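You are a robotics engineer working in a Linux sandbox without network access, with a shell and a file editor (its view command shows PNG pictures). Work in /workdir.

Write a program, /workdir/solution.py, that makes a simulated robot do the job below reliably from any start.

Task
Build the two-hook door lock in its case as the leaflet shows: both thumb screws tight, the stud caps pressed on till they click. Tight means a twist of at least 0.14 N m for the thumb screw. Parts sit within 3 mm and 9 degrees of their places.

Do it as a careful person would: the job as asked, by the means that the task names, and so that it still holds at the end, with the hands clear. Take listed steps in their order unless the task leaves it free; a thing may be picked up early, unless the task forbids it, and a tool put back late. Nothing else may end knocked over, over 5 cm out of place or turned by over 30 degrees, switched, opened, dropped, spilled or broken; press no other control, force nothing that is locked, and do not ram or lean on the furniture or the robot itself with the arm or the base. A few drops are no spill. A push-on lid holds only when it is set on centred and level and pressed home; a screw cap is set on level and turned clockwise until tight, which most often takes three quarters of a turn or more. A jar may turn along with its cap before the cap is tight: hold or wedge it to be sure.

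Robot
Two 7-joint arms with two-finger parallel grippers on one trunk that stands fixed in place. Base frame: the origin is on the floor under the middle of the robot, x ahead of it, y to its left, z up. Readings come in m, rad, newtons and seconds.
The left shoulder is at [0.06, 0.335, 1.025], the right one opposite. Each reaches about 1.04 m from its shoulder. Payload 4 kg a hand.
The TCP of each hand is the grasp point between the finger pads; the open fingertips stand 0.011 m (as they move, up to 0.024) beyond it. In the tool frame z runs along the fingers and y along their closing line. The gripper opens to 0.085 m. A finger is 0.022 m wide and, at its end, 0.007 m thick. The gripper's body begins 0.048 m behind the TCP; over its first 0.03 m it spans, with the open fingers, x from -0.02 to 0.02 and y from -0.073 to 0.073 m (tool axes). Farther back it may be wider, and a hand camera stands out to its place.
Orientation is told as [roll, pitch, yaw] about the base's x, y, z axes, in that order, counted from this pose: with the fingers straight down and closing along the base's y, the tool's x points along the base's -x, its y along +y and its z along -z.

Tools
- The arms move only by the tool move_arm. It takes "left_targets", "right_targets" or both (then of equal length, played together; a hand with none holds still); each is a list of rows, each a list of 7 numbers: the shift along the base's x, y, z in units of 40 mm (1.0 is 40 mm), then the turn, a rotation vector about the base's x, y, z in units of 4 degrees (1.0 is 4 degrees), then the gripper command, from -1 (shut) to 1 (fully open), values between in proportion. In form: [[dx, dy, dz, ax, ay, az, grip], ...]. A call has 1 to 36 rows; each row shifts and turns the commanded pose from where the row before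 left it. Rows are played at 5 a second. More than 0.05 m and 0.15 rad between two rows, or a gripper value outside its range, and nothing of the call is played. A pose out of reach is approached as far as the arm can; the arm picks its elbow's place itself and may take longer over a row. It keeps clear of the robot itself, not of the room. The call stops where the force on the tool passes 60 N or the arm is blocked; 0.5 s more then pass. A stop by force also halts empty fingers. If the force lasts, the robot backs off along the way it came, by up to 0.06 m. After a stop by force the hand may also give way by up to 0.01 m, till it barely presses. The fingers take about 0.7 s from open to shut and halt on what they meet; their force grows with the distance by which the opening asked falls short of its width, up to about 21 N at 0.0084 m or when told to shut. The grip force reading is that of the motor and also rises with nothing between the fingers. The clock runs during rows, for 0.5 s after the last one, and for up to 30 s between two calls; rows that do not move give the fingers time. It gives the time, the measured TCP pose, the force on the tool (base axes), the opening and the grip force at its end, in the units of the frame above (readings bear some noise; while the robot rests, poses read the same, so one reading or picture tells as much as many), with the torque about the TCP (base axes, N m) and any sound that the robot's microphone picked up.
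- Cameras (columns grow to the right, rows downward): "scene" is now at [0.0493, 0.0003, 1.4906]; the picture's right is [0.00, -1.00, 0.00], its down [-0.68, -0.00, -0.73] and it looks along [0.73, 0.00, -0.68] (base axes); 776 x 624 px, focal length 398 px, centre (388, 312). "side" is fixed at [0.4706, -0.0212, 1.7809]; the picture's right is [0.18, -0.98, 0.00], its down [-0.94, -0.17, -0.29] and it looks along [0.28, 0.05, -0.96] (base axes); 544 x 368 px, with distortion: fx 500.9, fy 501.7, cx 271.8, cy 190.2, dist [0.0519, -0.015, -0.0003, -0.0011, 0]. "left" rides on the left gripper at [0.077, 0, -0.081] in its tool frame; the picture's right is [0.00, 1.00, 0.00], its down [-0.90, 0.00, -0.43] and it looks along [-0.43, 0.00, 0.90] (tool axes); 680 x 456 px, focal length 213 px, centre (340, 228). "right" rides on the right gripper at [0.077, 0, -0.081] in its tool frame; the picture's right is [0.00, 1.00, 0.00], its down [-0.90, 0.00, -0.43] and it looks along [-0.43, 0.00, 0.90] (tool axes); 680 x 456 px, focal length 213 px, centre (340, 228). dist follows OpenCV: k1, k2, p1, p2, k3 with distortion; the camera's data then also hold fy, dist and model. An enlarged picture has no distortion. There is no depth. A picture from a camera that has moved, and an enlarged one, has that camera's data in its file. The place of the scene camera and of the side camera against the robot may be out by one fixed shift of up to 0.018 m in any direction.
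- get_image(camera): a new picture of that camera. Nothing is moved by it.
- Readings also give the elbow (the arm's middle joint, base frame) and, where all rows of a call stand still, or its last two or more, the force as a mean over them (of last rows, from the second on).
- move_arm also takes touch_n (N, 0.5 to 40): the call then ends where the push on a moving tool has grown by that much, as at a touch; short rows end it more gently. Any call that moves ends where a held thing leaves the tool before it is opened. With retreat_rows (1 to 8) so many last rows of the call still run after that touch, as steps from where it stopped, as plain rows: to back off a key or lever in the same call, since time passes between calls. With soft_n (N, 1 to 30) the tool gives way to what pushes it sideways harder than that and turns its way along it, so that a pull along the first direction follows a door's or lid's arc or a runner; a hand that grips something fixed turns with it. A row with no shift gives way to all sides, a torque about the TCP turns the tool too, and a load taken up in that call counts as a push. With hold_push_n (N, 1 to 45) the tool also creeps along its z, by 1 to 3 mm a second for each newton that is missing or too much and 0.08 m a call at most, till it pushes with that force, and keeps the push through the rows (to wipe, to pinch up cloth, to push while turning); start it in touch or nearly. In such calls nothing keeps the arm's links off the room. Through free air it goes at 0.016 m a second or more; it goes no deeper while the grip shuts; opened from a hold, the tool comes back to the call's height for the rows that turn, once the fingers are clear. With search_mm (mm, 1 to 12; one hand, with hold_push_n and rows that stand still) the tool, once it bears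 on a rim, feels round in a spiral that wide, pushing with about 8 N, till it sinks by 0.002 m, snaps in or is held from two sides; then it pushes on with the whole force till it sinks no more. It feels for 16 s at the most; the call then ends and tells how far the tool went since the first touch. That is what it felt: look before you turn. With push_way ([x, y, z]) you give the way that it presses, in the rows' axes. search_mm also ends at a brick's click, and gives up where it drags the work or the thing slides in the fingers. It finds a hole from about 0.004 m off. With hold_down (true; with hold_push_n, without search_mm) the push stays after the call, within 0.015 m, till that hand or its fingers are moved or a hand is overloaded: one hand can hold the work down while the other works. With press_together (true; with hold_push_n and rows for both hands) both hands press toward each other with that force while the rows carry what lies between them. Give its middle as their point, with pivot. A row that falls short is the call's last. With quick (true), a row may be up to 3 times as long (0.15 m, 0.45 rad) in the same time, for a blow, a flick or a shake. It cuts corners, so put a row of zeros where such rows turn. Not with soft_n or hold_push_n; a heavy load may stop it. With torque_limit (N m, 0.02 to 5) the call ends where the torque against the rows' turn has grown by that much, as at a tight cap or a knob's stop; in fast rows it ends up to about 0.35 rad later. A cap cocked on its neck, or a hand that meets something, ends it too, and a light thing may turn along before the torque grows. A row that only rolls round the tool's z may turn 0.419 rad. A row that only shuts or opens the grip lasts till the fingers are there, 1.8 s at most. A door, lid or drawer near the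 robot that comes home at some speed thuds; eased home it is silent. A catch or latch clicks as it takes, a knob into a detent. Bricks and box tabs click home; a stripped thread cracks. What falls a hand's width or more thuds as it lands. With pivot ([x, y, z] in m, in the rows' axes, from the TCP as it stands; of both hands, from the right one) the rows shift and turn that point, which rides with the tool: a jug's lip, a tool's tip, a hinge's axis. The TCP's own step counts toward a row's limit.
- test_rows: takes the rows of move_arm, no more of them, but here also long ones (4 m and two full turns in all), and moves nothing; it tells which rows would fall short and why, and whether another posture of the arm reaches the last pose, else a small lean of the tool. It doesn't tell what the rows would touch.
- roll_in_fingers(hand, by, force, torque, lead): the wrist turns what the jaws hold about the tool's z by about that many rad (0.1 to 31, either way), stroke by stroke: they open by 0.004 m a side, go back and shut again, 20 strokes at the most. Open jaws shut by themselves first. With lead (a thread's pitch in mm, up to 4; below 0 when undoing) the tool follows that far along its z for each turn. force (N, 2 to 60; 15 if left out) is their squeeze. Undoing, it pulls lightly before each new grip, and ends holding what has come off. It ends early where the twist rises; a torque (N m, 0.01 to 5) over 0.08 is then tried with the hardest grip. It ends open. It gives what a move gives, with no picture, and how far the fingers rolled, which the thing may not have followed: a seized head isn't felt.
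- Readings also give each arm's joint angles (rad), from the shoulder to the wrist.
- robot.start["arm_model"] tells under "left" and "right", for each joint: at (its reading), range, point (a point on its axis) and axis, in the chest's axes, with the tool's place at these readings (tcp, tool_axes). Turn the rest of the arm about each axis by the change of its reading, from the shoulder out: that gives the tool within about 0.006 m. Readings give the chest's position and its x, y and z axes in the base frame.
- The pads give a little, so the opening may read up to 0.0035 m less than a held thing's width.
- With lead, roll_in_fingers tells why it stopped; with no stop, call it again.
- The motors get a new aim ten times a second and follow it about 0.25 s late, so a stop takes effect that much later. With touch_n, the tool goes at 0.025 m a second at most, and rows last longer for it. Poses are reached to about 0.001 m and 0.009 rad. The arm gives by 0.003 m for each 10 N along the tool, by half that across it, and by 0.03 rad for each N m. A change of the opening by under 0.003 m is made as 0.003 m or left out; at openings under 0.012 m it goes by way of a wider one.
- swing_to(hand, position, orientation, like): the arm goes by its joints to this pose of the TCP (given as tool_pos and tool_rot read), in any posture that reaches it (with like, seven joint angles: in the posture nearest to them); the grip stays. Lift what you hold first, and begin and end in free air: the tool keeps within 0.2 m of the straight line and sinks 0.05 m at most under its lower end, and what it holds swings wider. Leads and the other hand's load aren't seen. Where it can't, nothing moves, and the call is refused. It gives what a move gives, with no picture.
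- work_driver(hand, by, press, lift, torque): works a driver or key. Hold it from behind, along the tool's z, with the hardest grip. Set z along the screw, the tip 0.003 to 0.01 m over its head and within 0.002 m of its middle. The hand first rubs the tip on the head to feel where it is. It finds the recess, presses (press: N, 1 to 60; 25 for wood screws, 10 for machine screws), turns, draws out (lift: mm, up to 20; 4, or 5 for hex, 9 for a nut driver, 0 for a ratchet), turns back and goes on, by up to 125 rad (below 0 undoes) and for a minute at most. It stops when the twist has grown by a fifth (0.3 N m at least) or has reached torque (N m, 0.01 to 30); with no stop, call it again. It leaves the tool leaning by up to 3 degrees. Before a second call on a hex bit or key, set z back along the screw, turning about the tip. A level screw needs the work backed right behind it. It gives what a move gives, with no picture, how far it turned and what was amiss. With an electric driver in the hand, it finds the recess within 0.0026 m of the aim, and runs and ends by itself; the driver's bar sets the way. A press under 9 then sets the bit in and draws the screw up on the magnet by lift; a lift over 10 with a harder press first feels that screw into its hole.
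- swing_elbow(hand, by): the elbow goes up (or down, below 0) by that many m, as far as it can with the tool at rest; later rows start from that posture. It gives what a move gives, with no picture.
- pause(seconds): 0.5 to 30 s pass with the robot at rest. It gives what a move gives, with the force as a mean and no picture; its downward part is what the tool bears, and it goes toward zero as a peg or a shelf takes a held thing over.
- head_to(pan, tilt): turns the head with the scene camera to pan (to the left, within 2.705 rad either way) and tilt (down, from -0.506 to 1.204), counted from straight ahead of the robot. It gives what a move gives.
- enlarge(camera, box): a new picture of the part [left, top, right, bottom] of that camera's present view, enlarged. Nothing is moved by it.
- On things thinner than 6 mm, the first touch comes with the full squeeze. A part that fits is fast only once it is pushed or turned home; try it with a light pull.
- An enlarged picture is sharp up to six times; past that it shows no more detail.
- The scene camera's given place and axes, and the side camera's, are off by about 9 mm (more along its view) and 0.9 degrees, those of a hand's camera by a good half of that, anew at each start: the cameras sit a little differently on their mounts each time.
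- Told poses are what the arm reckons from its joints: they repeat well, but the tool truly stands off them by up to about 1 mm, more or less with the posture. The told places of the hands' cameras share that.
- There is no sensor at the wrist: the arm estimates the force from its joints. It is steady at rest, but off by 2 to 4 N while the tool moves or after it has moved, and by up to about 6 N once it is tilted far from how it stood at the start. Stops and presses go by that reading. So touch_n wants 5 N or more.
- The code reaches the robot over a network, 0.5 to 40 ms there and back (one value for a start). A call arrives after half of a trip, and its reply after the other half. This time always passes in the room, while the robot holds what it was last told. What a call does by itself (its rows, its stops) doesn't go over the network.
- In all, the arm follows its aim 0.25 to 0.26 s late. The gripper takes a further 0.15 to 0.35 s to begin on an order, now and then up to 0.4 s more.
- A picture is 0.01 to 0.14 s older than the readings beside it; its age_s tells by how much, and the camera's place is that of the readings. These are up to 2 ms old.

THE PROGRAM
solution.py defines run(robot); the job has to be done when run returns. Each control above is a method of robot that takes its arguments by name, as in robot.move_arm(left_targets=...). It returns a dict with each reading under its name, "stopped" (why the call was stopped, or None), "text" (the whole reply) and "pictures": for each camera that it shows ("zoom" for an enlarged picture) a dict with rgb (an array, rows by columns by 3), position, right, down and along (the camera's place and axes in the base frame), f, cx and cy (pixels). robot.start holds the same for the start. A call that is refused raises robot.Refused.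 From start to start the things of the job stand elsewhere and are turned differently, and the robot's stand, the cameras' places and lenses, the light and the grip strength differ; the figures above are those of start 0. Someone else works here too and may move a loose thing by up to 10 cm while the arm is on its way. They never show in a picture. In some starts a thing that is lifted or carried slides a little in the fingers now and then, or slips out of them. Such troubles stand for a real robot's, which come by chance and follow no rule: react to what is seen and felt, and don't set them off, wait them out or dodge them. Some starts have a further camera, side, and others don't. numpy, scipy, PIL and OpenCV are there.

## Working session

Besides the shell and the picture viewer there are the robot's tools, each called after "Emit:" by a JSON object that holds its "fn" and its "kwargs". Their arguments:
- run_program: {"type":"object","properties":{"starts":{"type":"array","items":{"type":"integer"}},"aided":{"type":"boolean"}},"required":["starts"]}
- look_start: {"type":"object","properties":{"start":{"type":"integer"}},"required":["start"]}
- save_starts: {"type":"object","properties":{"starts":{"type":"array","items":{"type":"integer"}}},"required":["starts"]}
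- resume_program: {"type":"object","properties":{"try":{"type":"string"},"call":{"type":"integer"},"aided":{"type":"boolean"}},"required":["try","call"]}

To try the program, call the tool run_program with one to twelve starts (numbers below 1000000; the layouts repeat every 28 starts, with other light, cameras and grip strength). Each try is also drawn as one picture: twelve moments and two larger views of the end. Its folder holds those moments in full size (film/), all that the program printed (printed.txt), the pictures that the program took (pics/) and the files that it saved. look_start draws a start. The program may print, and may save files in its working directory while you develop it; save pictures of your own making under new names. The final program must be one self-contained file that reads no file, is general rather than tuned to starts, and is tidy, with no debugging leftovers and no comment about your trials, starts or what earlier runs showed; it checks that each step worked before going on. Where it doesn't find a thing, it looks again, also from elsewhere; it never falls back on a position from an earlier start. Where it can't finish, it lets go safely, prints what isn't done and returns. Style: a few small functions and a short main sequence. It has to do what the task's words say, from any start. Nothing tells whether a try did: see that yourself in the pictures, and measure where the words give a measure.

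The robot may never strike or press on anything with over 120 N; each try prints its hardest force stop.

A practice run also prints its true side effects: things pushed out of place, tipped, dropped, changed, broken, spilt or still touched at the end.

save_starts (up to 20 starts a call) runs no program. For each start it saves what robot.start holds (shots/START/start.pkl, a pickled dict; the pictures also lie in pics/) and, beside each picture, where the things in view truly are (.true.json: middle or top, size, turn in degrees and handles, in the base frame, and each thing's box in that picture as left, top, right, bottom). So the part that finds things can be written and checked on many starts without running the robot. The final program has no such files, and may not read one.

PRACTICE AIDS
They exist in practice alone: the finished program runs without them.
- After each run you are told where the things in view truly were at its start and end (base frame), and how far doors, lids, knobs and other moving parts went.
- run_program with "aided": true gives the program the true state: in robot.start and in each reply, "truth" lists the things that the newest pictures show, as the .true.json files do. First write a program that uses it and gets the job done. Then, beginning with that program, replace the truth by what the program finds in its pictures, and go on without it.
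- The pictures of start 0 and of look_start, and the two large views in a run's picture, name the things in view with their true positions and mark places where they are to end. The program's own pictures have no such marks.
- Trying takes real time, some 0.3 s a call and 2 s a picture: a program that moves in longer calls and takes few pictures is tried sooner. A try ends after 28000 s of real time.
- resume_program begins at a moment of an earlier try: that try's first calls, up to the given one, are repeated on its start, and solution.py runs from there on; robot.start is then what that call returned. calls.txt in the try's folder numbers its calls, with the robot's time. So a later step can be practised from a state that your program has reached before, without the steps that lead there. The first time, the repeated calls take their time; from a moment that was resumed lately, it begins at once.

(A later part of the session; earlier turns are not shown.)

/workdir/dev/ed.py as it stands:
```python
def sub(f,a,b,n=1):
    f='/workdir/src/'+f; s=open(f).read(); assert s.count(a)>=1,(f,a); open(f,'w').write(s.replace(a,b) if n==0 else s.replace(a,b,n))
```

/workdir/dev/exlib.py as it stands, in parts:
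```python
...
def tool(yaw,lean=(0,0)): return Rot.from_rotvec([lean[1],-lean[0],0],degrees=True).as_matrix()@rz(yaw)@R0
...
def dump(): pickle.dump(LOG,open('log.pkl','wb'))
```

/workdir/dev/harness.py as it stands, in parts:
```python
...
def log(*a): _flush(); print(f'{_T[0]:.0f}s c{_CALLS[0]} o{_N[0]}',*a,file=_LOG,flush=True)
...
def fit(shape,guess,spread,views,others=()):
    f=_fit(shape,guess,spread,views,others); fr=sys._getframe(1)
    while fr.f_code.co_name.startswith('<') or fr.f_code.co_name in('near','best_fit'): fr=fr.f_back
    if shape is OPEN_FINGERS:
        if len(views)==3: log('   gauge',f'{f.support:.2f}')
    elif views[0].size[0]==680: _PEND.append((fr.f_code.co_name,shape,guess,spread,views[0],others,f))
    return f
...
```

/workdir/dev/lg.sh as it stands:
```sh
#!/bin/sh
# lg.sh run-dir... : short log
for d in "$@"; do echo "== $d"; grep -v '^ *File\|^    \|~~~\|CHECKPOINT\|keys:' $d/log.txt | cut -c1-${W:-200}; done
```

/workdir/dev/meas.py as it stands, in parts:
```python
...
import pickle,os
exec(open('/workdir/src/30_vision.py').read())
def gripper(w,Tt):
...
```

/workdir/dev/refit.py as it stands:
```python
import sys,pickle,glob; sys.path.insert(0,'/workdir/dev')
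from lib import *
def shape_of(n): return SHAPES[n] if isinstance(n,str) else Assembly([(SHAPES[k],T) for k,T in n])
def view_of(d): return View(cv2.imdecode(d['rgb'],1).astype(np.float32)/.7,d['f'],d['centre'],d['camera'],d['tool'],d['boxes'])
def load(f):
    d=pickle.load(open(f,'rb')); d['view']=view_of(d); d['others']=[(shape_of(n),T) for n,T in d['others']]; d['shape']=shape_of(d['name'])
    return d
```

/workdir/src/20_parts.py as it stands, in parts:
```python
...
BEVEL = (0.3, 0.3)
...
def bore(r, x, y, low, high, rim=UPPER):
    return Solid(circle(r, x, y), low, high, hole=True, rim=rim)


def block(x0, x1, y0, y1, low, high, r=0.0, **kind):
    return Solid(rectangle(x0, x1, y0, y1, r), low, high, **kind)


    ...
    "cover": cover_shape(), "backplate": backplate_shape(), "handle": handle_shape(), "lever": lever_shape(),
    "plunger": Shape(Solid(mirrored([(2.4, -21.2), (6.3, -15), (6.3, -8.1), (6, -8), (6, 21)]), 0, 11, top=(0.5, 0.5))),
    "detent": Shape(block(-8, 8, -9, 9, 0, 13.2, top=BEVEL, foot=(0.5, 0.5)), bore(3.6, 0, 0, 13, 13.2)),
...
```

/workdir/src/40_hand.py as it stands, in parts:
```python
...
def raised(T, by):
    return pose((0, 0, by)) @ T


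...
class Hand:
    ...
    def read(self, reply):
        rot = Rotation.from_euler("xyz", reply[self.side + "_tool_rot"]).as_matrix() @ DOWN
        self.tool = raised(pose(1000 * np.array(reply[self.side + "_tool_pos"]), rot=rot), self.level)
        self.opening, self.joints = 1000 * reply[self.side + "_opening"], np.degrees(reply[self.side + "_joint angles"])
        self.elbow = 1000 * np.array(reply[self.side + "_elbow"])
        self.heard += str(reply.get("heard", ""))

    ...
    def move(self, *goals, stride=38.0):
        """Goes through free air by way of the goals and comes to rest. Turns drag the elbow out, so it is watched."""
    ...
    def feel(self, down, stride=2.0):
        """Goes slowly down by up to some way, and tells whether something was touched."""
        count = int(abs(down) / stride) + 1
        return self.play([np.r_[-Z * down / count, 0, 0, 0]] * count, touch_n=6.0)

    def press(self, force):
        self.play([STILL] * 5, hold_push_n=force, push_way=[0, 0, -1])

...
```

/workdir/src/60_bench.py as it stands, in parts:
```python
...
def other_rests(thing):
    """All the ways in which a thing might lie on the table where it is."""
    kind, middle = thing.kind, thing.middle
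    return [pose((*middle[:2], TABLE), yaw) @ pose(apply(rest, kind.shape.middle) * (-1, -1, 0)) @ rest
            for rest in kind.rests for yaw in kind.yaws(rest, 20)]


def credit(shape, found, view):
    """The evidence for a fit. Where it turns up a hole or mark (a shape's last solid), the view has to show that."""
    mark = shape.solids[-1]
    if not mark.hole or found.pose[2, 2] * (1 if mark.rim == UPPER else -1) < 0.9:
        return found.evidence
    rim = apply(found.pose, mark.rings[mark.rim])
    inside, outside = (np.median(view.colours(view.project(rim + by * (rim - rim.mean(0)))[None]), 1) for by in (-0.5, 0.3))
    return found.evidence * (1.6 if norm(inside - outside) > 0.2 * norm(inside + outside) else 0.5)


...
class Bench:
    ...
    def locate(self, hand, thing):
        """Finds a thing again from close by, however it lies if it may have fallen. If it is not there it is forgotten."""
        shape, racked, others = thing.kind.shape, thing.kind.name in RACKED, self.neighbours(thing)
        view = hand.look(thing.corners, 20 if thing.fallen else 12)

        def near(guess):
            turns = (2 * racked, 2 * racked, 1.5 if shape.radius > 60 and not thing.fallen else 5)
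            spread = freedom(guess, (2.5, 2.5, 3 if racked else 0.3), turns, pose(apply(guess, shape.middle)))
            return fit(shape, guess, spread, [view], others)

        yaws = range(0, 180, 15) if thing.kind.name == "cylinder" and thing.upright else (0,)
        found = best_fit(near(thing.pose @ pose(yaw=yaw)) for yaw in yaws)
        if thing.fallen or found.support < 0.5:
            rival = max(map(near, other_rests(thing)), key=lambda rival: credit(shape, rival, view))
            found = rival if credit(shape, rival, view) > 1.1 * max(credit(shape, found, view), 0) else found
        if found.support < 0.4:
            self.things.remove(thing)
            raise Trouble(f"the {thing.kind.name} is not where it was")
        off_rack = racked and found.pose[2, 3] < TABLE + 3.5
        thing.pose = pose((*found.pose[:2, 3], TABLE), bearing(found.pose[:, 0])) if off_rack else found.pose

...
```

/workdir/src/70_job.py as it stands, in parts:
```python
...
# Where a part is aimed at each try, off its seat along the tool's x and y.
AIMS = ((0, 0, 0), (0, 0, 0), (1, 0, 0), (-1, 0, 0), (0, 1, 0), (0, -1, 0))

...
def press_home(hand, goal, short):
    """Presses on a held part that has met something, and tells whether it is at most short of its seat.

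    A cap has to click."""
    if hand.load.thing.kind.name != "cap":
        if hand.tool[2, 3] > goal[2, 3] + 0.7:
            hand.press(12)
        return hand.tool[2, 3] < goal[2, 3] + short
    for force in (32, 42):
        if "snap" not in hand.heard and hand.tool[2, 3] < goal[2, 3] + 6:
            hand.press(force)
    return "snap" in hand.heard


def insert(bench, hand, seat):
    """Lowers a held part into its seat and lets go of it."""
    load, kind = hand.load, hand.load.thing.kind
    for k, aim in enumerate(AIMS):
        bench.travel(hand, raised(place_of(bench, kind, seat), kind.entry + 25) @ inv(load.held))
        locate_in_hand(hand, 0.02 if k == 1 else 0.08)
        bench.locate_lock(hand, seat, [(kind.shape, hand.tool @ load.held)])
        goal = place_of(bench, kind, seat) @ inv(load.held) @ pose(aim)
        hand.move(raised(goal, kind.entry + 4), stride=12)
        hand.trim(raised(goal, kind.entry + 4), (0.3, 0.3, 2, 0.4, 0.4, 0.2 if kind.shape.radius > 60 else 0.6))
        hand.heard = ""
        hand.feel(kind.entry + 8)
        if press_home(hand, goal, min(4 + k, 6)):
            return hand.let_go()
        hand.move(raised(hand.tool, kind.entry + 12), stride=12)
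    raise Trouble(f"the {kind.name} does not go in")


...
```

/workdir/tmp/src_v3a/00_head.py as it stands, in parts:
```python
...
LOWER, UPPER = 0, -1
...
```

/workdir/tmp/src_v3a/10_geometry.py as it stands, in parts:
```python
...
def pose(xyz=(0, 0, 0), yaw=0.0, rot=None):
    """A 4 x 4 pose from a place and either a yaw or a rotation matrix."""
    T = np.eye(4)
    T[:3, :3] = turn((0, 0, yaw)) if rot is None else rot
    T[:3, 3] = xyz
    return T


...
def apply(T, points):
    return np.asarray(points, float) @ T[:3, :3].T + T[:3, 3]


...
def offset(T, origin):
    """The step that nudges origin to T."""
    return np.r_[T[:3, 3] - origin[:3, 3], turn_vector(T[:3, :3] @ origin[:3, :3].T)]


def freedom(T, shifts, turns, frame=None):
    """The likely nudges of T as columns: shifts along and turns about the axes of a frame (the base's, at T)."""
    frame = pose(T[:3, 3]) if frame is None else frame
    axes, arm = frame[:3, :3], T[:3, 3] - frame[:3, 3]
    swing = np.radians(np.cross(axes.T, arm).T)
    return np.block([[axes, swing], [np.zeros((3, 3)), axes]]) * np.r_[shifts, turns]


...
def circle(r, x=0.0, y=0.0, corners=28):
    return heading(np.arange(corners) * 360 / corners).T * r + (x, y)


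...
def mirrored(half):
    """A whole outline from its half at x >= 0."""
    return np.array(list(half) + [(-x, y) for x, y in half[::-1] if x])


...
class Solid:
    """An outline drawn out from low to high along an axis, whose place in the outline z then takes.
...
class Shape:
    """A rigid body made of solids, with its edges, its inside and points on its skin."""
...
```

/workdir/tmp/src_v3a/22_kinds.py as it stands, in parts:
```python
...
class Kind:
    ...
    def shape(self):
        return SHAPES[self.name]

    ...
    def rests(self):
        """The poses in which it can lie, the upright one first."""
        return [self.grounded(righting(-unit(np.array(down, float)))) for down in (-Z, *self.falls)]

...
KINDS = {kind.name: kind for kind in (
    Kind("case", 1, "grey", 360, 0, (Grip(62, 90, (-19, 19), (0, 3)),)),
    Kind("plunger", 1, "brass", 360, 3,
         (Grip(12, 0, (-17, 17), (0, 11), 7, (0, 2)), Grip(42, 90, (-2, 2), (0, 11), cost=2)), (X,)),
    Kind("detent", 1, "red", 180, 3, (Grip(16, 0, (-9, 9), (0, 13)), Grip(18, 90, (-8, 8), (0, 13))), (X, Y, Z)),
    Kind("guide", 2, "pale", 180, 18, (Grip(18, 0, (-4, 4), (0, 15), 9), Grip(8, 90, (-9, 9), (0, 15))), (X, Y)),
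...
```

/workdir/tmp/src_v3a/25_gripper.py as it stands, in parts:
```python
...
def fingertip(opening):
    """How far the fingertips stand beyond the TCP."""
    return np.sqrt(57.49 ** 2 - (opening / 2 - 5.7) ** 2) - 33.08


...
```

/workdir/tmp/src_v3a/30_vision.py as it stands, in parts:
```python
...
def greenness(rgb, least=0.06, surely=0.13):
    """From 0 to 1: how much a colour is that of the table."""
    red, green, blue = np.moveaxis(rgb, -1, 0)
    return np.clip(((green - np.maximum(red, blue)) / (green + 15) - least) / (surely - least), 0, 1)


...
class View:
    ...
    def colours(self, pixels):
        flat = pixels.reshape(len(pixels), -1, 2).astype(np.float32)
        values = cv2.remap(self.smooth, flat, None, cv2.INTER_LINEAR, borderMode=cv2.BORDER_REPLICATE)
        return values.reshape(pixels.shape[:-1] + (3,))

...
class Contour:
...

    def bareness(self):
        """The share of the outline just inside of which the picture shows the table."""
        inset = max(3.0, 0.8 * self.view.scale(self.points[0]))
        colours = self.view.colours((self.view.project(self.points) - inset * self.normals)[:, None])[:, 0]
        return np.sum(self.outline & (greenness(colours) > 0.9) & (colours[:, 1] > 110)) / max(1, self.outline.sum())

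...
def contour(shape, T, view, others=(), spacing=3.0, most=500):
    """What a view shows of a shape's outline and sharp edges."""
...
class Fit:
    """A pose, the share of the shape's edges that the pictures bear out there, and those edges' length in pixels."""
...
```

```bash
cd /workdir && cat > dev/t_pl2.py <<'E'
from refit import *
fs=[f for f,n,_ in pickle.load(open('/workdir/tmp/rests.pkl','rb')) if n=='plunger']
D=[load(f) for f in fs]; D=[d for d in D if d['found'][2,2]>.9 and '015_start1' not in d]
R={f:r for f,n,r in pickle.load(open('/workdir/tmp/rests.pkl','rb')) if n=='plunger'}
G=[(load(f),max([x for x in R[f] if x[0][2,2]>.9],key=lambda x:x[1])[0]) for f in fs]
def score(shape): return np.array([fit(shape,T,freedom(T,(1,1,.3),(0,0,2)),[d['view']],d['others']).support for d,T in G])
old=Shape(Solid(mirrored([(2, -21), (6, -15), (6, 21)]), 0, 11, top=BEVEL))
def two(b,n=2,h=11,y=-15,w=6): return Shape(Solid(mirrored([(n, -21), (6, y), (6, -8)]), 0, h),block(-w,w,-8.5,21,0,h,top=(b,b),foot=(b,b)))
def one(b,n=2,h=11,y=-15,foot=None,w=6): return Shape(Solid(mirrored([(n, -21), (w, y), (w, 21)]), 0, h, top=(b,b) if b else None,foot=foot))
for tag,s in [('old',old),('two.3',two(.3)),('two.5',two(.5)),('one0',one(0)),('one0 5.8',one(0,w=5.8)),('one.15',one(.15)),('one.3 foot',one(.3,foot=(.5,.5))),('one0 foot',one(0,foot=(.5,.5),w=5.9)),('h11.4',one(.3,h=11.4)),('h10.6',one(.3,h=10.6)),('n2.3',one(.3,n=2.3)),('y-14.5',one(.3,y=-14.5))]:
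    r=score(s); print(tag,r.mean().round(3),np.sort(r)[:5].round(2))
E
cd dev && python t_pl2.py
```

```text
old 0.586 [0.47 0.48 0.5  0.5  0.5 ]
two.3 0.566 [0.48 0.5  0.51 0.52 0.52]
two.5 0.584 [0.46 0.5  0.51 0.52 0.55]
one0 0.629 [0.49 0.5  0.51 0.51 0.52]
one0 5.8 0.646 [0.5  0.54 0.6  0.62 0.63]
one.15 0.626 [0.53 0.54 0.55 0.55 0.55]
one.3 foot 0.593 [0.48 0.53 0.54 0.54 0.54]
one0 foot 0.636 [0.41 0.59 0.6  0.6  0.6 ]
h11.4 0.578 [0.46 0.47 0.49 0.49 0.49]
h10.6 0.584 [0.44 0.51 0.54 0.55 0.55]
n2.3 0.578 [0.47 0.49 0.49 0.49 0.49]
y-14.5 0.555 [0.43 0.45 0.47 0.47 0.47]
```

```bash
cd /workdir/dev && sed -i '/^for tag,s in/,$d' t_pl2.py && cat >> t_pl2.py <<'E'
def sh(w,wn,foot=None,b=None,n=2,y=-15): return Shape(Solid(mirrored([(n, -21), (wn, y), (w, 21)]), 0, 11, top=(b,b) if b else None,foot=foot))
for tag,s in [('5.8',sh(5.8,5.8)),('5.7',sh(5.7,5.7)),('5.7/5.9',sh(5.7,5.9)),('5.6/5.9',sh(5.6,5.9)),('5.8 foot',sh(5.8,5.8,(.5,.3))),('5.7/5.9 foot',sh(5.7,5.9,(.5,.3))),('5.8 y15.3',sh(5.8,5.8,y=-15.3)),('5.8 b.1',sh(5.85,5.85,b=.1))]:
    r=score(s); print(tag,r.mean().round(3),np.sort(r)[:7].round(2))
E
python t_pl2.py
```

```text
5.8 0.646 [0.5  0.54 0.6  0.62 0.63 0.63 0.64]
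5.7 0.625 [0.51 0.54 0.56 0.58 0.58 0.59 0.6 ]
5.7/5.9 0.671 [0.57 0.58 0.63 0.65 0.66 0.66 0.66]
5.6/5.9 0.649 [0.54 0.59 0.6  0.6  0.6  0.61 0.63]
5.8 foot 0.659 [0.49 0.54 0.59 0.6  0.61 0.61 0.64]
5.7/5.9 foot 0.677 [0.56 0.6  0.61 0.61 0.65 0.65 0.66]
5.8 y15.3 0.652 [0.52 0.54 0.62 0.63 0.63 0.64 0.64]
5.8 b.1 0.631 [0.46 0.56 0.59 0.6  0.61 0.61 0.61]
```

```bash
cd /workdir && python - <<'E'
import sys; sys.path.insert(0,'dev')
from ed import sub
sub('20_parts.py','''Shape(Solid(mirrored([(2.4, -21.2), (6.3, -15), (6.3, -8.1), (6, -8), (6, 21)]), 0, 11, top=(0.5, 0.5))),''','''Shape(Solid(mirrored([(2, -21), (5.9, -15), (5.7, 21)]), 0, 11)),''')
E
cat > dev/t_tune.py <<'E'
from refit import *
from multiprocessing import Pool
def dumps(name):
    out=[]
    for run in sorted(glob.glob('/workdir/runs/0*')):
        if run.split('/')[-1][:3] not in('015','020','022'): continue
        for l in open(run+'/log.txt'):
            p=l.split()
            if len(p)>6 and p[3]=='fit' and p[5]==name and p[4] in('locate','locate_in_hand','inspect') and float(p[6])>.42: out.append(f'{run}/f{int(p[2][1:]):03d}.pkl')
    return out
def score(shape,G): return np.array([fit(shape,d['found'],freedom(d['found'],(1,1,.3),(0,0,2)),[d['view']],d['others']).support for d in G])
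def screw(r=9.9,lo=11.5,hi=22,b=.7,bi=.7,foot=(.7,.7),rs=3,tip=(2,1)): return Shape(Solid(circle(r), lo, hi, top=(b, bi) if b else None, foot=foot), Solid(circle(rs), 0, lo, foot=tip))
def cap(r=7,h=12,top=(2,3),rb=3.7): return Shape(Solid(circle(r), 0, h, top=top), bore(rb, 0, 0, 0, 8, LOWER))
def spindle(w=4,h=43,top=(2,1.5),foot=None): return Shape(block(-w, w, -w, w, 0, h, top=top,foot=foot))
V={'screw':(screw,[{},dict(r=9.6),dict(r=10.1),dict(lo=12),dict(lo=11),dict(hi=21.5),dict(b=0),dict(b=0,hi=21.5),dict(b=0,foot=None),dict(b=0,foot=None,lo=12,r=9.7),dict(b=1.2,bi=1.2),dict(foot=None),dict(foot=None,lo=12),dict(rs=2.7)]),
   'cap':(cap,[{},dict(r=6.8),dict(r=7.2),dict(h=11.5),dict(h=12.5),dict(top=(3,3)),dict(top=(2,2)),dict(top=(3,2.5)),dict(top=(1,1)),dict(top=None,h=10)]),
   'spindle':(spindle,[{},dict(w=3.85),dict(w=4.15),dict(top=(3,1.5)),dict(top=(2,1)),dict(top=(3,1)),dict(top=(1.5,1.5)),dict(foot=(2,1.5)),dict(foot=(1,1)),dict(h=42.5)])}
def job(a):
    n,kw=a; r=score(V[n][0](**kw),G[n]); return n,kw,r.mean().round(3),np.percentile(r,[0,10,25]).round(2)
if __name__=='__main__':
    G={}
    for n in V:
        fs=dumps(n); G[n]=[load(f) for f in fs[::max(1,len(fs)//30)]]
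    with Pool(2) as p:
        for r in p.imap(job,[(n,kw) for n in V for kw in V[n][1]]): print(*r)
E
cd dev && OMP_NUM_THREADS=1 python t_tune.py
```

```text
screw {} 0.631 [0.45 0.5  0.59]
screw {'r': 9.6} 0.452 [0.37 0.4  0.41]
screw {'r': 10.1} 0.519 [0.34 0.42 0.48]
screw {'lo': 12} 0.609 [0.37 0.45 0.56]
screw {'lo': 11} 0.573 [0.41 0.45 0.52]
screw {'hi': 21.5} 0.591 [0.41 0.48 0.54]
screw {'b': 0} 0.501 [0.36 0.41 0.44]
screw {'b': 0, 'hi': 21.5} 0.617 [0.46 0.5  0.57]
screw {'b': 0, 'foot': None} 0.473 [0.35 0.38 0.41]
screw {'b': 0, 'foot': None, 'lo': 12, 'r': 9.7} 0.549 [0.43 0.46 0.52]
screw {'b': 1.2, 'bi': 1.2} 0.531 [0.41 0.44 0.49]
screw {'foot': None} 0.544 [0.36 0.44 0.48]
screw {'foot': None, 'lo': 12} 0.617 [0.44 0.48 0.58]
screw {'rs': 2.7} 0.642 [0.45 0.56 0.6 ]
cap {} 0.617 [0.47 0.54 0.57]
cap {'r': 6.8} 0.411 [0.24 0.32 0.35]
cap {'r': 7.2} 0.53 [0.37 0.44 0.48]
cap {'h': 11.5} 0.504 [0.37 0.38 0.46]
cap {'h': 12.5} 0.637 [0.5  0.54 0.57]
cap {'top': (3, 3)} 0.497 [0.32 0.39 0.44]
cap {'top': (2, 2)} 0.63 [0.42 0.54 0.58]
cap {'top': (3, 2.5)} 0.493 [0.3  0.35 0.47]
cap {'top': (1, 1)} 0.517 [0.37 0.42 0.43]
cap {'top': None, 'h': 10} 0.666 [0.52 0.55 0.58]
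spindle {} 0.644 [0.45 0.49 0.61]
spindle {'w': 3.85} 0.481 [0.27 0.36 0.44]
spindle {'w': 4.15} 0.578 [0.36 0.44 0.51]
spindle {'top': (3, 1.5)} 0.615 [0.39 0.47 0.55]
spindle {'top': (2, 1)} 0.646 [0.4  0.49 0.58]
spindle {'top': (3, 1)} 0.628 [0.37 0.47 0.56]
spindle {'top': (1.5, 1.5)} 0.627 [0.41 0.49 0.57]
spindle {'foot': (2, 1.5)} 0.614 [0.38 0.47 0.53]
spindle {'foot': (1, 1)} 0.62 [0.41 0.47 0.56]
spindle {'h': 42.5} 0.625 [0.42 0.48 0.58]
```

```bash
cd /workdir && python - <<'E'
import sys; sys.path.insert(0,'dev')
from ed import sub
sub('30_vision.py','''    def bareness(self):
        """The share of the outline just inside of which the picture shows the table."""''','''    def bareness(self, green=0.9, bright=110):
        """The share of the outline just inside of which the picture shows the table, at least so green and bright."""''')
sub('30_vision.py','''(greenness(colours) > 0.9) & (colours[:, 1] > 110)) / max''','''(greenness(colours) > green) & (colours[:, 1] > bright)) / max''')
E
cat > dev/t_rest4.py <<'E'
from refit import *
R=pickle.load(open('/workdir/tmp/rests.pkl','rb'))
OUT=[]
for f,name,fits in R:
    d=load(f); v=d['view']; kind=KINDS[name]; shape=kind.shape; rows=[]
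    if name in('hook','hub','handle','faceplate'): continue
    for T,s,l in fits:
        if s<.38: continue
        F=Fit(T,s,l)
        if name=='plunger': F=fit(shape,T,freedom(T,(1,1,.3),(0,0,2)),[v],d['others'])
        r=int(np.argmax([rest[2,:3]@T[2,:3] for rest in kind.rests])); c=contour(shape,F.pose,v,d['others'])
        rows.append((r,F.support,credit(shape,F,v),[c.bareness(*a) if len(c.points) else 1 for a in((.5,70),(.5,90),(.9,70),(.9,90))]))
    OUT.append((f,name,rows))
pickle.dump(OUT,open('/workdir/tmp/rests4.pkl','wb'))
E
cd dev && python t_rest4.py && python - <<'E'
import pickle,numpy as np,collections
OUT=pickle.load(open('/workdir/tmp/rests4.pkl','rb'))
for j in (None,0,1,2,3):
    M=collections.defaultdict(list)
    for f,name,rows in OUT:
        if '020_' in f or '015_start1/f145' in f or '015_start1/f174' in f or '17/f058' in f or '17/f064' in f or '17/f066' in f: continue
        key=lambda r:r[2]*(1 if j is None else (1-r[3][j])**6)
        a=max([key(r) for r in rows if r[0]==0],default=0); b=max([key(r) for r in rows if r[0]!=0],default=0)
        if a>0: M[name].append(b/a)
    print(j,{k:np.sort(v)[-3:].round(2).tolist() for k,v in M.items()})
E
```

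```text
None {'guide': [0.7, 0.79, 0.88], 'plunger': [0.77, 0.79, 1.19], 'detent': [0.53, 0.54, 0.56], 'screw': [0.31, 0.42, 0.7], 'spindle': [0.02, 0.06, 0.09], 'lever': [4.5, 5.28, 7.56], 'cylinder': [0.42, 0.46, 0.46], 'cap': [5.8, 6.72, 7.01]}
0 {'guide': [0.7, 0.79, 0.88], 'plunger': [0.36, 0.46, 0.83], 'detent': [0.53, 0.54, 0.56], 'screw': [0.31, 0.44, 0.7], 'spindle': [0.02, 0.06, 0.09], 'lever': [4.5, 5.34, 7.56], 'cylinder': [0.42, 0.46, 0.46], 'cap': [5.8, 6.72, 7.01]}
1 {'guide': [0.7, 0.79, 0.88], 'plunger': [0.4, 0.46, 0.96], 'detent': [0.53, 0.54, 0.56], 'screw': [0.31, 0.44, 0.7], 'spindle': [0.02, 0.06, 0.09], 'lever': [4.5, 5.28, 7.56], 'cylinder': [0.42, 0.46, 0.46], 'cap': [5.8, 6.72, 7.01]}
2 {'guide': [0.7, 0.79, 0.88], 'plunger': [0.39, 0.49, 0.86], 'detent': [0.53, 0.54, 0.56], 'screw': [0.31, 0.42, 0.7], 'spindle': [0.02, 0.06, 0.09], 'lever': [4.5, 5.28, 7.56], 'cylinder': [0.42, 0.46, 0.46], 'cap': [5.8, 6.72, 7.01]}
3 {'guide': [0.7, 0.79, 0.88], 'plunger': [0.43, 0.49, 0.99], 'detent': [0.53, 0.54, 0.56], 'screw': [0.31, 0.42, 0.7], 'spindle': [0.02, 0.06, 0.09], 'lever': [4.5, 5.28, 7.56], 'cylinder': [0.42, 0.46, 0.46], 'cap': [5.8, 6.72, 7.01]}
```

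```bash
cd /workdir && W=230 dev/lg.sh runs/022_start14 | sed -n '/STEP 16/,/STEP 19/p' | grep -v 'tuck\|fit locate_lock\|fit inspect'
```

```text
747s c414 o62 STEP 16 tighten_screws
758s c421 o63    reach True level -0.7->-0.7 gap 32.6 off [ 0.1  0.1  0.3  0.3 -0.1 -0.1]
824s c424 o63   text: roll_in_fingers fingers rolled: 17.104 | strokes: 6
824s c424 o63    rolled 31 0.15 [598.1 101.8 794.3] [0.07, -0.08, 0.18] None
895s c425 o63   text: roll_in_fingers fingers rolled: 15.533 | strokes: 6
895s c425 o63    rolled 31 0.15 [597.2 101.5 792.2] [-0.21, -0.03, 0.11] None
933s c426 o63   text: roll_in_fingers fingers rolled: 5.166 | strokes: 4 | stopped: the twist at the wrist rose to the torque asked for
933s c426 o63    rolled 31 0.15 [597.4 101.4 791.6] [0.18, -0.1, 0.12] None
940s c427 o63   text: roll_in_fingers fingers rolled: 0.995 | strokes: 1
940s c427 o63    rolled 1 0.25 [596.2 101.  791.5] [0.35, 0.05, -0.12] None
952s c428 o63   text: roll_in_fingers fingers rolled: 0.035 | strokes: 2 | stopped: the twist at the wrist rose to the torque asked for
952s c428 o63    rolled 1 0.15 [596.3 101.2 791.4] [0.53, 0.13, 0.02] None
956s c432 o65   VERIFY screw 0.75 [-0.1 -1.  -0.4  0.2  0.   0.1] level [-0.1 -0.8  0.1]
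986s c446 o66    reach True level -0.1->-0.1 gap 32.6 off [ 0.1 -0.3  0.  -0.2 -0.   0.1]
1053s c449 o66   text: roll_in_fingers fingers rolled: 17.977 | strokes: 6
1053s c449 o66    rolled 31 0.15 [630.1 -87.2 795.6] [0.13, -0.02, 0.0] None
1124s c450 o66   text: roll_in_fingers fingers rolled: 15.882 | strokes: 6
1124s c450 o66    rolled 31 0.15 [629.7 -87.  795.5] [0.19, 0.06, -0.08] None
1172s c451 o66   text: roll_in_fingers fingers rolled: 3.822 | strokes: 4 | stopped: the grip shut on nothing
1172s c451 o66    rolled 31 0.15 [629.9 -87.7 798. ] [-0.18, 0.14, -0.08] None
1174s c452 o66   text: roll_in_fingers fingers rolled: 0.0 | strokes: 0 | stopped: the jaws are shut, and hold nothing
1174s c452 o66    rolled 31 0.15 [629.9 -87.7 798. ] [-0.18, 0.14, -0.08] None
1176s c453 o66   text: roll_in_fingers fingers rolled: 0.0 | strokes: 0 | stopped: the jaws are shut, and hold nothing
1176s c453 o66    rolled 31 0.15 [629.8 -87.8 798. ] [-0.16, 0.12, -0.09] None
1178s c454 o66   text: roll_in_fingers fingers rolled: 0.0 | strokes: 0 | stopped: the jaws are shut, and hold nothing
1178s c454 o66    rolled 31 0.15 [629.9 -87.8 798. ] [-0.19, 0.11, -0.1] None
1181s c458 o68   VERIFY screw 0.60 [-0.2 -0.3 -0.7 -0.2 -0.1 -0.2] level [-0.  -0.4  0.1]
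1181s c458 o68 TROUBLE the screw is not tight
1236s c501 o69    reach True level -0.4->-0.4 gap 28.4 off [ 0.4  0.1  0.6  0.1  0.1 -0.1]
1250s c504 o69   text: roll_in_fingers fingers rolled: 0.035 | strokes: 2 | stopped: the twist at the wrist rose to the torque asked for
1250s c504 o69    rolled 31 0.15 [598.7 101.8 792.8] [0.29, -0.04, 0.08] None
1258s c505 o69   text: roll_in_fingers fingers rolled: 0.995 | strokes: 1
1258s c505 o69    rolled 1 0.25 [598.5 100.7 793. ] [0.07, -0.19, 0.25] None
1270s c506 o69   text: roll_in_fingers fingers rolled: 0.035 | strokes: 2 | stopped: the twist at the wrist rose to the torque asked for
1270s c506 o69    rolled 1 0.15 [598.1 100.7 793.2] [0.06, -0.02, 0.21] None
1273s c510 o71   VERIFY screw 0.73 [ 0.3 -0.5 -0.7 -0.2  0.2  0.1] level [-0.  -0.6  0. ]
1292s c523 o72    reach True level -0.5->-0.5 gap 28.4 off [-0.3  0.1  0.1 -0.2  0.  -0.1]
1307s c526 o72   text: roll_in_fingers fingers rolled: 0.035 | strokes: 2 | stopped: the twist at the wrist rose to the torque asked for
1307s c526 o72    rolled 31 0.15 [630.3 -87.8 792.8] [-0.19, -0.02, -0.09] None
1315s c527 o72   text: roll_in_fingers fingers rolled: 0.995 | strokes: 1
1315s c527 o72    rolled 1 0.25 [630.2 -87.3 792.8] [0.0, 0.04, -0.14] None
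1326s c528 o72   text: roll_in_fingers fingers rolled: 0.035 | strokes: 2 | stopped: the twist at the wrist rose to the torque asked for
1326s c528 o72    rolled 1 0.15 [629.7 -87.8 793.1] [-0.05, 0.04, -0.13] None
1330s c532 o74   VERIFY screw 0.71 [-0.2 -0.2 -0.   0.   0.1 -0.2] level [-0.1 -0.2 -0.2]
1330s c532 o74 STEP 17 fit_part backplate
1330s c532 o74 PICK backplate [ 707.1 -315.4  740. ] [ -0.   -0.  -94.7]
1338s c537 o75    fit locate backplate 0.85 [-0.6  0.4  0.9  0.   0.   0. ]
1356s c543 o75    reach True level 0.0->0.1 gap 3.0 off [-0.5  0.8 -0.  -0.1 -0.1  0. ]
1360s c545 o75   picked right 48 open 48.1 cost 1.4 stance [ 706. -314.  798.  -94.   -0.   -0.] goal [626.1   9.3 764. ] [ 0.   0.  99.7]
1375s c550 o76    fit locate_in_hand backplate 0.83 [ 0.1  0.1  0.1  0.   0.1 -0. ] | 0.83 [ 0.1  0.   0.2  0.1  0.1 -0. ] | 0.83 [ 0.1  0.   0.2  0.1  0.1 -0. ]
1385s c556 o77    touch backplate [ 0.2  0.1  0.3  0.   0.1 -0.1] level -0.5
1385s c556 o77    pressed True [ 0.2  0.1  0.3  0.   0.1 -0.1] [-0.5, -0.2, -0.4]
1388s c560 o79   VERIFY backplate 0.84 [ 0.2 -0.6  0.8 -0.1  0.2 -0.2] level [ 0.4 -0.7 -0.1]
1388s c560 o79 STEP 18 fit_part spindle
1388s c560 o79 PICK spindle [ 785.5 -355.2  744. ] [ 0.   0.  90.7]
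1403s c566 o80    fit locate spindle 0.71 [-0.6  1.   0.   0.   0.  -1. ]
1410s c571 o80    reach True level -0.3->-0.3 gap 34.9 off [ 0.2 -0.1 -0.8  0.1  0.1 -0.2]
1413s c573 o80   picked right 8 open 7.9 cost 2.6 stance [ 780. -354.  837. -180.   10.   -0.] goal [635.2  10.2 743. ] [  0.   0. 100.]
1417s c575 o81    fit locate_in_hand spindle 0.68 [-0.3  0.  -0.  -0.1 -0.   0.2] | 0.60 [-2.6 -0.1  3.2  0.1 -7.6  1.2] | 0.56 [-2.8 -0.1  3.7  0.1 -7.4  1.6]
1422s c578 o82    touch spindle [ 0.  -0.3  8.8 -0.   0.  -0.1] level -0.6
1424s c579 o82    pressed False [ 0.1 -2.2  8.2 -0.5 -0.1 -0.2] [-2.6, -0.7, 11.2]
1428s c583 o83    fit locate_in_hand spindle 0.50 [0.5 0.2 0.1 0.1 0.1 0.5] | 0.60 [-2.2  0.   0.1  0.3 -3.2 -0.1] | 0.54 [-2.2  0.   0.1  0.3 -3.1 -0.1]
1434s c586 o84    touch spindle [ 0.6 -0.4  7.6 -0.1  0.   0.4] level -0.8
1435s c587 o84    pressed False [ 0.3 -1.4  7.2 -0.6 -0.2  0.5] [-2.0, -0.8, 11.0]
1439s c591 o85    fit locate_in_hand spindle 0.54 [ 0.1  0.1  0.  -0.  -0.  -0.1] | 0.65 [-1.3 -0.  -0.5  0.1 -2.3 -0.4] | 0.60 [-1.2  0.  -0.7  0.2 -2.3 -0.7]
1446s c595 o86    touch spindle [ 0.  -0.1  7.3  0.1  0.   0. ] level -0.9
1448s c596 o86    pressed False [ 0.3 -1.   7.  -0.4 -0.2 -0.1] [-2.7, -1.4, 11.2]
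1452s c600 o87    fit locate_in_hand spindle 0.55 [-0.   0.2 -0.  -0.2 -0.1 -0.3] | 0.66 [-1.3  0.1 -0.3 -0.1 -1.9 -0.4] | 0.57 [-1.2  0.1 -0.3 -0.  -1.8 -0.8]
1465s c608 o88    touch spindle [-0.4  0.4 -0.1  0.  -0.  -0.2] level -0.8
1465s c608 o88    pressed True [-0.4  0.4 -0.1  0.  -0.  -0.2] [0.7, 0.2, -0.5]
1468s c612 o90   VERIFY spindle 0.73 [-0.4  0.1  0.3 -0.1  0.2 -0.3] level [-0.2  0.3  0.1]
1468s c612 o90 STEP 19 fit_part lever
```

```bash
cd /workdir && cat > dev/t_hub.py <<'E'
from refit import *
for run in sorted(glob.glob('/workdir/runs/0*')):
    if run.split('/')[-1][:3] not in('015','022'): continue
    print(run[-10:]); L=open(run+'/log.txt').read().splitlines()
    for f in sorted(glob.glob(run+'/f*.pkl')):
        d=pickle.load(open(f,'rb'))
        if isinstance(d['name'],str): continue
        names=[n for n,_ in d['name']]
        if 'hub' not in names or 'cover' in names: continue
        d=load(f); bodies=[(s,d['found']@T) for s,T in d['shape'].bodies]; k=names.index('hub'); s,T=bodies[k]
        r=fit(s,T,freedom(T,(.7,.7,0),(0,0,2)),[d['view']],bodies[:k]+bodies[k+1:]+d['others'])
        if r.length>60: print('  ',f[-7:-4],len(names),'bar' in names,'noted',offset(inv(d['found'])@T,pose((0,-5,3)))[[0,1,5]].round(1),'seen',offset(inv(d['found'])@r.pose,pose((0,-5,3)))[[0,1,5]].round(1),f'{r.support:.2f} {r.length:.0f}') if len(names)>8 else 0
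    for l in L:
        if 'touch spindle' in l or 'VERIFY spindle' in l: print('    ',l[:110])
E
cd dev && python t_hub.py
```

```text
015_start1
   103 9 True noted [-0.  -0.3  0.3] seen [-0.1 -0.5  0.1] 0.70 208
   104 9 True noted [-0.  -0.3  0.3] seen [-0.1 -0.4  0.2] 0.71 202
     1711s c779 o134    touch spindle [ 0.8  0.1 -0.3  0.2  0.1 -0. ] level -0.8
     1715s c783 o136   VERIFY spindle 0.77 [-0.1 -0.4  0.2  0.1  0.3  0.5] level [ 0.2 -0.3  0.8]
015_start2
   047 9 True noted [ 0.2 -0.2  0.4] seen [ 0.7 -0.4 -0.2] 0.65 218
   048 9 True noted [ 0.2 -0.2  0.4] seen [ 0.6 -0.2  0. ] 0.65 222
015_start6
   063 9 True noted [-0.1 -0.2  0. ] seen [ 0.  -0.4  0.2] 0.68 218
   064 9 True noted [-0.1 -0.2  0. ] seen [-0.  -0.3  0.2] 0.67 212
     1228s c514 o94    touch spindle [-0.3  0.1 -0.7 -0.2  0.1 -0.2] level -2.2
     1231s c518 o96   VERIFY spindle 0.68 [-0.7  0.1  0.2  0.2 -0.4 -0.3] level [-0.8 -0.  -0.3]
015_start8
   110 9 True noted [ 0.4 -0.2 -0.4] seen [ 0.4 -0.6 -0.6] 0.68 216
   111 9 True noted [ 0.4 -0.2 -0.4] seen [ 0.1  0.6 -1.1] 0.60 222
     1981s c901 o143    touch spindle [ 0.4 -0.3  8.9  0.2 -0.2  0.3] level -0.8
     1994s c910 o145    touch spindle [ 0.2  0.1 -0.1 -0.   0.1 -0.1] level -1.0
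     1997s c914 o147   VERIFY spindle 0.73 [ 0.1 -0.4  0.3  0.1 -0.2 -0.7] level [ 0.  -0.4 -0.6]
22_start14
   045 9 True noted [-0.2 -0.1  0.1] seen [-0.  -0.4 -0. ] 0.64 200
   046 9 True noted [-0.2 -0.1  0.1] seen [ 0.   0.6 -0.2] 0.62 212
     1422s c578 o82    touch spindle [ 0.  -0.3  8.8 -0.   0.  -0.1] level -0.6
     1434s c586 o84    touch spindle [ 0.6 -0.4  7.6 -0.1  0.   0.4] level -0.8
     1446s c595 o86    touch spindle [ 0.  -0.1  7.3  0.1  0.   0. ] level -0.9
     1465s c608 o88    touch spindle [-0.4  0.4 -0.1  0.  -0.  -0.2] level -0.8
     1468s c612 o90   VERIFY spindle 0.73 [-0.4  0.1  0.3 -0.1  0.2 -0.3] level [-0.2  0.3  0.1]
22_start15
22_start16
   053 9 True noted [-0.  -0.1  0.5] seen [-0.4 -0.3  0.4] 0.70 204
   054 9 True noted [-0.  -0.1  0.5] seen [-0.2 -0.1  0.5] 0.67 207
     1566s c688 o86    touch spindle [ 0.2 -0.  -0.7 -0.3  0.1 -0.3] level -0.7
     1570s c692 o88   VERIFY spindle 0.76 [-0.  -0.5  0.2  0.1  0.1  0.5] level [ 0.  -0.5  0.4]
22_start17
   045 9 True noted [ 0.  -0.5 -0.1] seen [-0.1 -0.5  0.3] 0.62 208
   046 9 True noted [ 0.  -0.5 -0.1] seen [-0.1 -0.4  0.6] 0.60 207
   054 10 True noted [ 0.  -0.5 -0.1] seen [ 0.1 -0.3 -0.3] 0.74 152
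     1392s c594 o86    touch spindle [ 0.1 -0.3 -0.5  0.1 -0.3  0.4] level -0.6
     1396s c598 o88   VERIFY spindle 0.68 [-0.1 -0.4  0.2  0.7 -0.  -0.6] level [-0.2 -0.9  0. ]
```

```bash
cd /workdir && grep -h "touch \|pressed " runs/0{15,22}*/log.txt | grep -v 'text' | python -c "
import sys,re
L=[l for l in sys.stdin]
for a,b in zip(L,L[1:]):
    if ' touch ' in a and 'pressed' in b:
        za=[float(x) for x in re.search(r'\[(.*?)\]',a).group(1).split()]; zb=[float(x) for x in re.search(r'\[(.*?)\]',b).group(1).split()]
        if za[2]>3: print(a.split()[4],za[2],'->',zb[2],b.split()[4],end=' | ')
"
```

```text
detent 3.1 -> 2.5 False | hook 3.2 -> 2.7 False | hook 3.1 -> 2.6 False | hook 3.1 -> 2.7 False | hook 3.2 -> 2.4 False | hook 3.1 -> 2.7 False | hook 3.1 -> 2.7 False | hook 3.1 -> 2.1 False | lever 13.8 -> 13.3 False | lever 13.2 -> 13.1 False | lever 13.3 -> 13.2 False | lever 13.5 -> 13.6 False | lever 13.6 -> 13.5 False | lever 13.8 -> 13.7 False | detent 4.5 -> 2.2 False | guide 17.2 -> 3.7 False | guide 17.0 -> 3.6 False | guide 17.7 -> 17.4 False | screw 3.9 -> 0.8 True | backplate 12.9 -> 0.4 True | handle 5.0 -> 4.7 False | handle 4.2 -> 2.9 False | handle 3.6 -> 2.6 False | handle 3.2 -> 3.2 False | detent 3.7 -> 3.5 False | detent 3.9 -> 3.8 False | detent 3.6 -> 3.3 False | detent 3.7 -> 3.5 False | detent 5.1 -> 3.4 False | detent 4.6 -> 2.3 False | hook 3.3 -> 2.5 False | screw 3.6 -> -0.5 True | spindle 8.9 -> 8.9 False | spindle 8.8 -> 8.2 False | spindle 7.6 -> 7.2 False | spindle 7.3 -> 7.0 False | cover 9.9 -> 8.9 False | cover 9.2 -> 7.8 False | 
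```

```bash
cd /workdir && python - <<'E'
import glob,re
for f in sorted(glob.glob('runs/0*/log.txt')):
    L=open(f).read().splitlines(); last=None
    for i,l in enumerate(L):
        if 'reach True' in l or ' picked' in l: last=l
        if 'left the tool' in l and 'text' in l:
            pk=[x for x in L[:i] if 'PICK' in x][-1:]; sv=[x for x in L[i:i+12] if 'SURVEY' in x][:1]
            print(f[5:-8],l.split()[0],'since',last.split()[0],last.split()[3],'|',pk[0].split('PICK')[1][:32] if pk else '','->',sv[0].split('found')[1][:62] if sv else '')
E
```

```text
012_start1 381s since 336s picked |  hub [721.2  97.6 740. ] [  -0.  -> 
012_start2 738s since 660s picked |  cover [755.7 199.1 748.2] [ -3. -> 
012_start2 782s since 660s picked |  cover [752.3 199.  747.8] [ -2. -> 
012_start3 206s since 200s picked |  detent [522.1 256.1 740. ] [ 0. -> 
015_start1 184s since 145s picked |  case [690.6 -90.7 740. ] [  0.  -> 
015_start1 1748s since 1746s picked |  lever [ 544.8 -361.8  740. ] [  ->  [('lever', '[ 525.7 -264.9  756. ] [176.1 -37.3  -0. ]')]
015_start1 1839s since 1835s picked |  lever [ 550.2 -259.9  749.4] [- ->  [('lever', '[ 512.9 -211.4  740. ] [ 0.   0.  10.4]')]
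015_start1 2252s since 2236s picked |  lever [670.7  10.  756. ] [173. ->  [('lever', '[636.6  -0.3 756. ] [  8.3 179.8   0. ]')]
015_start1 2657s since 2655s picked |  cap [ 760.5 -106.2  740.1] [ 0. ->  [('cap', '[657.4 -60.6 740. ] [ 0.   0.  -0.2]')]
015_start1 2710s since 2708s reach |  cap [655.6 -53.4 747. ] [ 62.   ->  [('cap', '[660.5 -40.9 747. ] [ 101.9   40.6 -101.9]')]
015_start1 2771s since 2770s reach |  cap [660.7 -41.9 747.1] [ 107.  ->  [('rack', '[760.4 231.6 740. ] [ 0.   0.  91.5]'), ('cap', '[
015_start2 568s since 564s reach |  cover [756.1 197.9 747.3] [ -3. ->  [('cover', '[764.9 198.5 748.3] [ -2.9  -2.3 -85.2]'), ('cap'
015_start2 669s since 666s reach |  cover [762.6 199.5 747.5] [ -3. ->  [('cover', '[775.  197.4 747.3] [ -2.9  -3.  -81.2]'), ('cap'
015_start2 825s since 821s reach |  cover [579.7 100.3 740. ] [ 0.  ->  12
015_start2 979s since 976s reach |  cover [580.1 100.4 741.2] [ 0.7 ->  [('cover', '[580.   99.7 739.9] [-1.2 -0.5 89.9]')]
015_start2 1043s since 1039s reach |  cover [578.4  99.8 740.6] [-0.1 ->  [('cover', '[579.7  99.6 740.4] [-1.  -0.8 90.1]')]
015_start2 1115s since 1112s reach |  cover [577.8 101.4 740.8] [ 0.4 -> 
015_start6 450s since 447s reach |  bar [684.4  92.4 751.8] [-0.3 - ->  [('bar', '[695.6  95.3 741.6] [ -3.5  -3.5 127.1]'), ('rack',
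020_start1 478s since 471s picked |  screw [548.6 127.5 749.9] [-46. ->  [('screw', '[562.9 153.2 749.9] [-121.    12.5  121. ]')]
022_start16 115s since 114s picked |  case [676.8   0.6 740. ] [ -0.  ->  [('case', '[677.2   0.5 740. ] [ -0.   -0.  -93.1]')]
022_start16 188s since 184s reach |  case [677.7   0.2 739.7] [ -0.  ->  [('case', '[676.    0.8 740. ] [ -0.   -0.  -93.1]')]
022_start16 350s since 342s picked |  detent [539.2 327.  740. ] [ 0. ->  [('detent', '[590.3 283.8 753.2] [ 88. 157.   0.]')]
022_start16 1503s since 1501s picked |  spindle [ 785.6 -356.7  744. ]  ->  [('spindle', '[ 710.2 -355.4  740. ] [0.  0.  4.3]')]
022_start17 1491s since 1477s picked |  cylinder [ 836.4 -371.   740. ] ->  [('cylinder', '[ 660.3 -374.1  762. ] [156.4  89.    0. ]')]
022_start17 1625s since 1616s picked |  handle [ 541.  -380.8  740. ] [ ->  [('handle', '[ 583.4 -326.5  740. ] [ 0.   0.  28.3]')]
```

```bash
cd /workdir && cp -r src tmp/src_v3b && python - <<'E'
import sys; sys.path.insert(0,'dev')
from ed import sub
sub('60_bench.py','''    """The evidence for a fit. Where it turns up a hole or mark (a shape's last solid), the view has to show that."""
    mark = shape.solids[-1]
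    if not mark.hole or found.pose[2, 2] * (1 if mark.rim == UPPER else -1) < 0.9:
        return found.evidence
''','''    """The evidence for a fit, of which little is left where the table shows inside its outline.

    Where it turns up a hole or mark (a shape's last solid), the view has to show that too."""
    mark, outline = shape.solids[-1], contour(shape, found.pose, view)
    evidence = found.evidence * (1 - outline.bareness(0.5, 70)) ** 6 if found.evidence > 0 else 0.0
    if not mark.hole or found.pose[2, 2] * (1 if mark.rim == UPPER else -1) < 0.9:
        return evidence
''')
sub('60_bench.py','''    return found.evidence * (1.6 if''','''    return evidence * (1.6 if''')
sub('60_bench.py','''        if thing.fallen or found.support < 0.5:
            rival = max(map(near, other_rests(thing)), key=lambda rival: credit(shape, rival, view))
            found = rival if credit(shape, rival, view) > 1.1 * max(credit(shape, found, view), 0) else found
        if found.support < 0.4:''','''        if thing.fallen:
            rival = max(map(near, other_rests(thing)), key=lambda rival: credit(shape, rival, view))
            found = rival if credit(shape, rival, view) > 1.1 * credit(shape, found, view) else found
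        if found.support < (0.4 if thing.fallen else 0.33):''')
sub('70_job.py','''AIMS = ((0, 0, 0), (0, 0, 0), (1, 0, 0), (-1, 0, 0), (0, 1, 0), (0, -1, 0))''','''AIMS = ((0, 0), (0, 0), (1, 0), (-1, 0), (0, 1), (0, -1), (1, 1), (-1, -1), (1, -1), (-1, 1))''')
sub('70_job.py','''@ pose(aim)''','''@ pose((*aim, 0))''')
sub('70_job.py','''    """Presses on a held part that has met something, and tells whether it is at most short of its seat.

    A cap has to click."""
    if hand.load.thing.kind.name != "cap":
        if hand.tool[2, 3] > goal[2, 3] + 0.7:
            hand.press(12)
        return hand.tool[2, 3] < goal[2, 3] + short
    for force in (32, 42):
        if "snap" not in hand.heard and hand.tool[2, 3] < goal[2, 3] + 6:
            hand.press(force)
    return "snap" in hand.heard
''','''    """Presses on a held part that has met something, and tells whether it is at most short of its seat."""
    if hand.tool[2, 3] > goal[2, 3] + 0.7:
        hand.press(12)
    return hand.tool[2, 3] < goal[2, 3] + short


def click_on(bench, hand, cap):
    """Presses a cap that sits on its stud with the shut fingertips, and tells whether it clicked and stayed on."""
    def clicked():
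        return hand.heard.rfind("snap") > hand.heard.rfind("pop")

    over, top = hand.tool, apply(cap.pose, (0, 0, cap.kind.shape.high[2]))
    touch = pose(top, rot=over[:3, :3]) @ pose((0, 0, -fingertip(0)))
    hand.asked = 0
    hand.move(raised(touch, 12), stride=12)
    hand.feel(16)
    for force in (32, 42):
        if force == 32 or not clicked():
            hand.press(force)
    hand.move(over, stride=12)
    return clicked()
''')
E
grep -n "def fit_part" -A24 src/70_job.py
```

```text
118:def fit_part(bench, name, *seat):
119-    """Puts a part into its seat and sees that it sits there."""
120-    kind = KINDS[name]
121-    seats = [pose(seat, yaw) for yaw in range(0, 360, kind.period)]
122-    thing, plan = fetch(bench, kind, [place_of(bench, kind, seat) for seat in seats])
123-    hand, seat = plan.hand, seats[plan.goal]
124-    for again, least in ((False, 0.4), (True, 0.2), (True, 0.2)):
125-        if again:
126-            bench.travel(hand, raised(thing.pose @ plan.tool, 10))
127-            bench.grip(thing, plan)
128-        insert(bench, hand, seat)
129-        bench.things.append(thing)
130-        found, level = inspect(bench, hand, thing, seat)
131-        miss = offset(found.pose, thing.pose)
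132-        if found.support > least and norm(miss[:2]) < 2.5 and abs(miss[2]) < 2.2 and norm(miss[3:]) < 6:
133-            thing.pose, thing.seat = level, seat
134-            return
135-        if found.support > 0.4:
136-            thing.pose = found.pose
137-    raise Trouble(f"the {name} does not sit right")
138-
139-
140-def turn_till_tight(hand):
141-    """Rolls a gripped screw in till it is tight, gives it a last hard twist, and tells whether it then stays tight."""
142-    def resists(by, torque):
```

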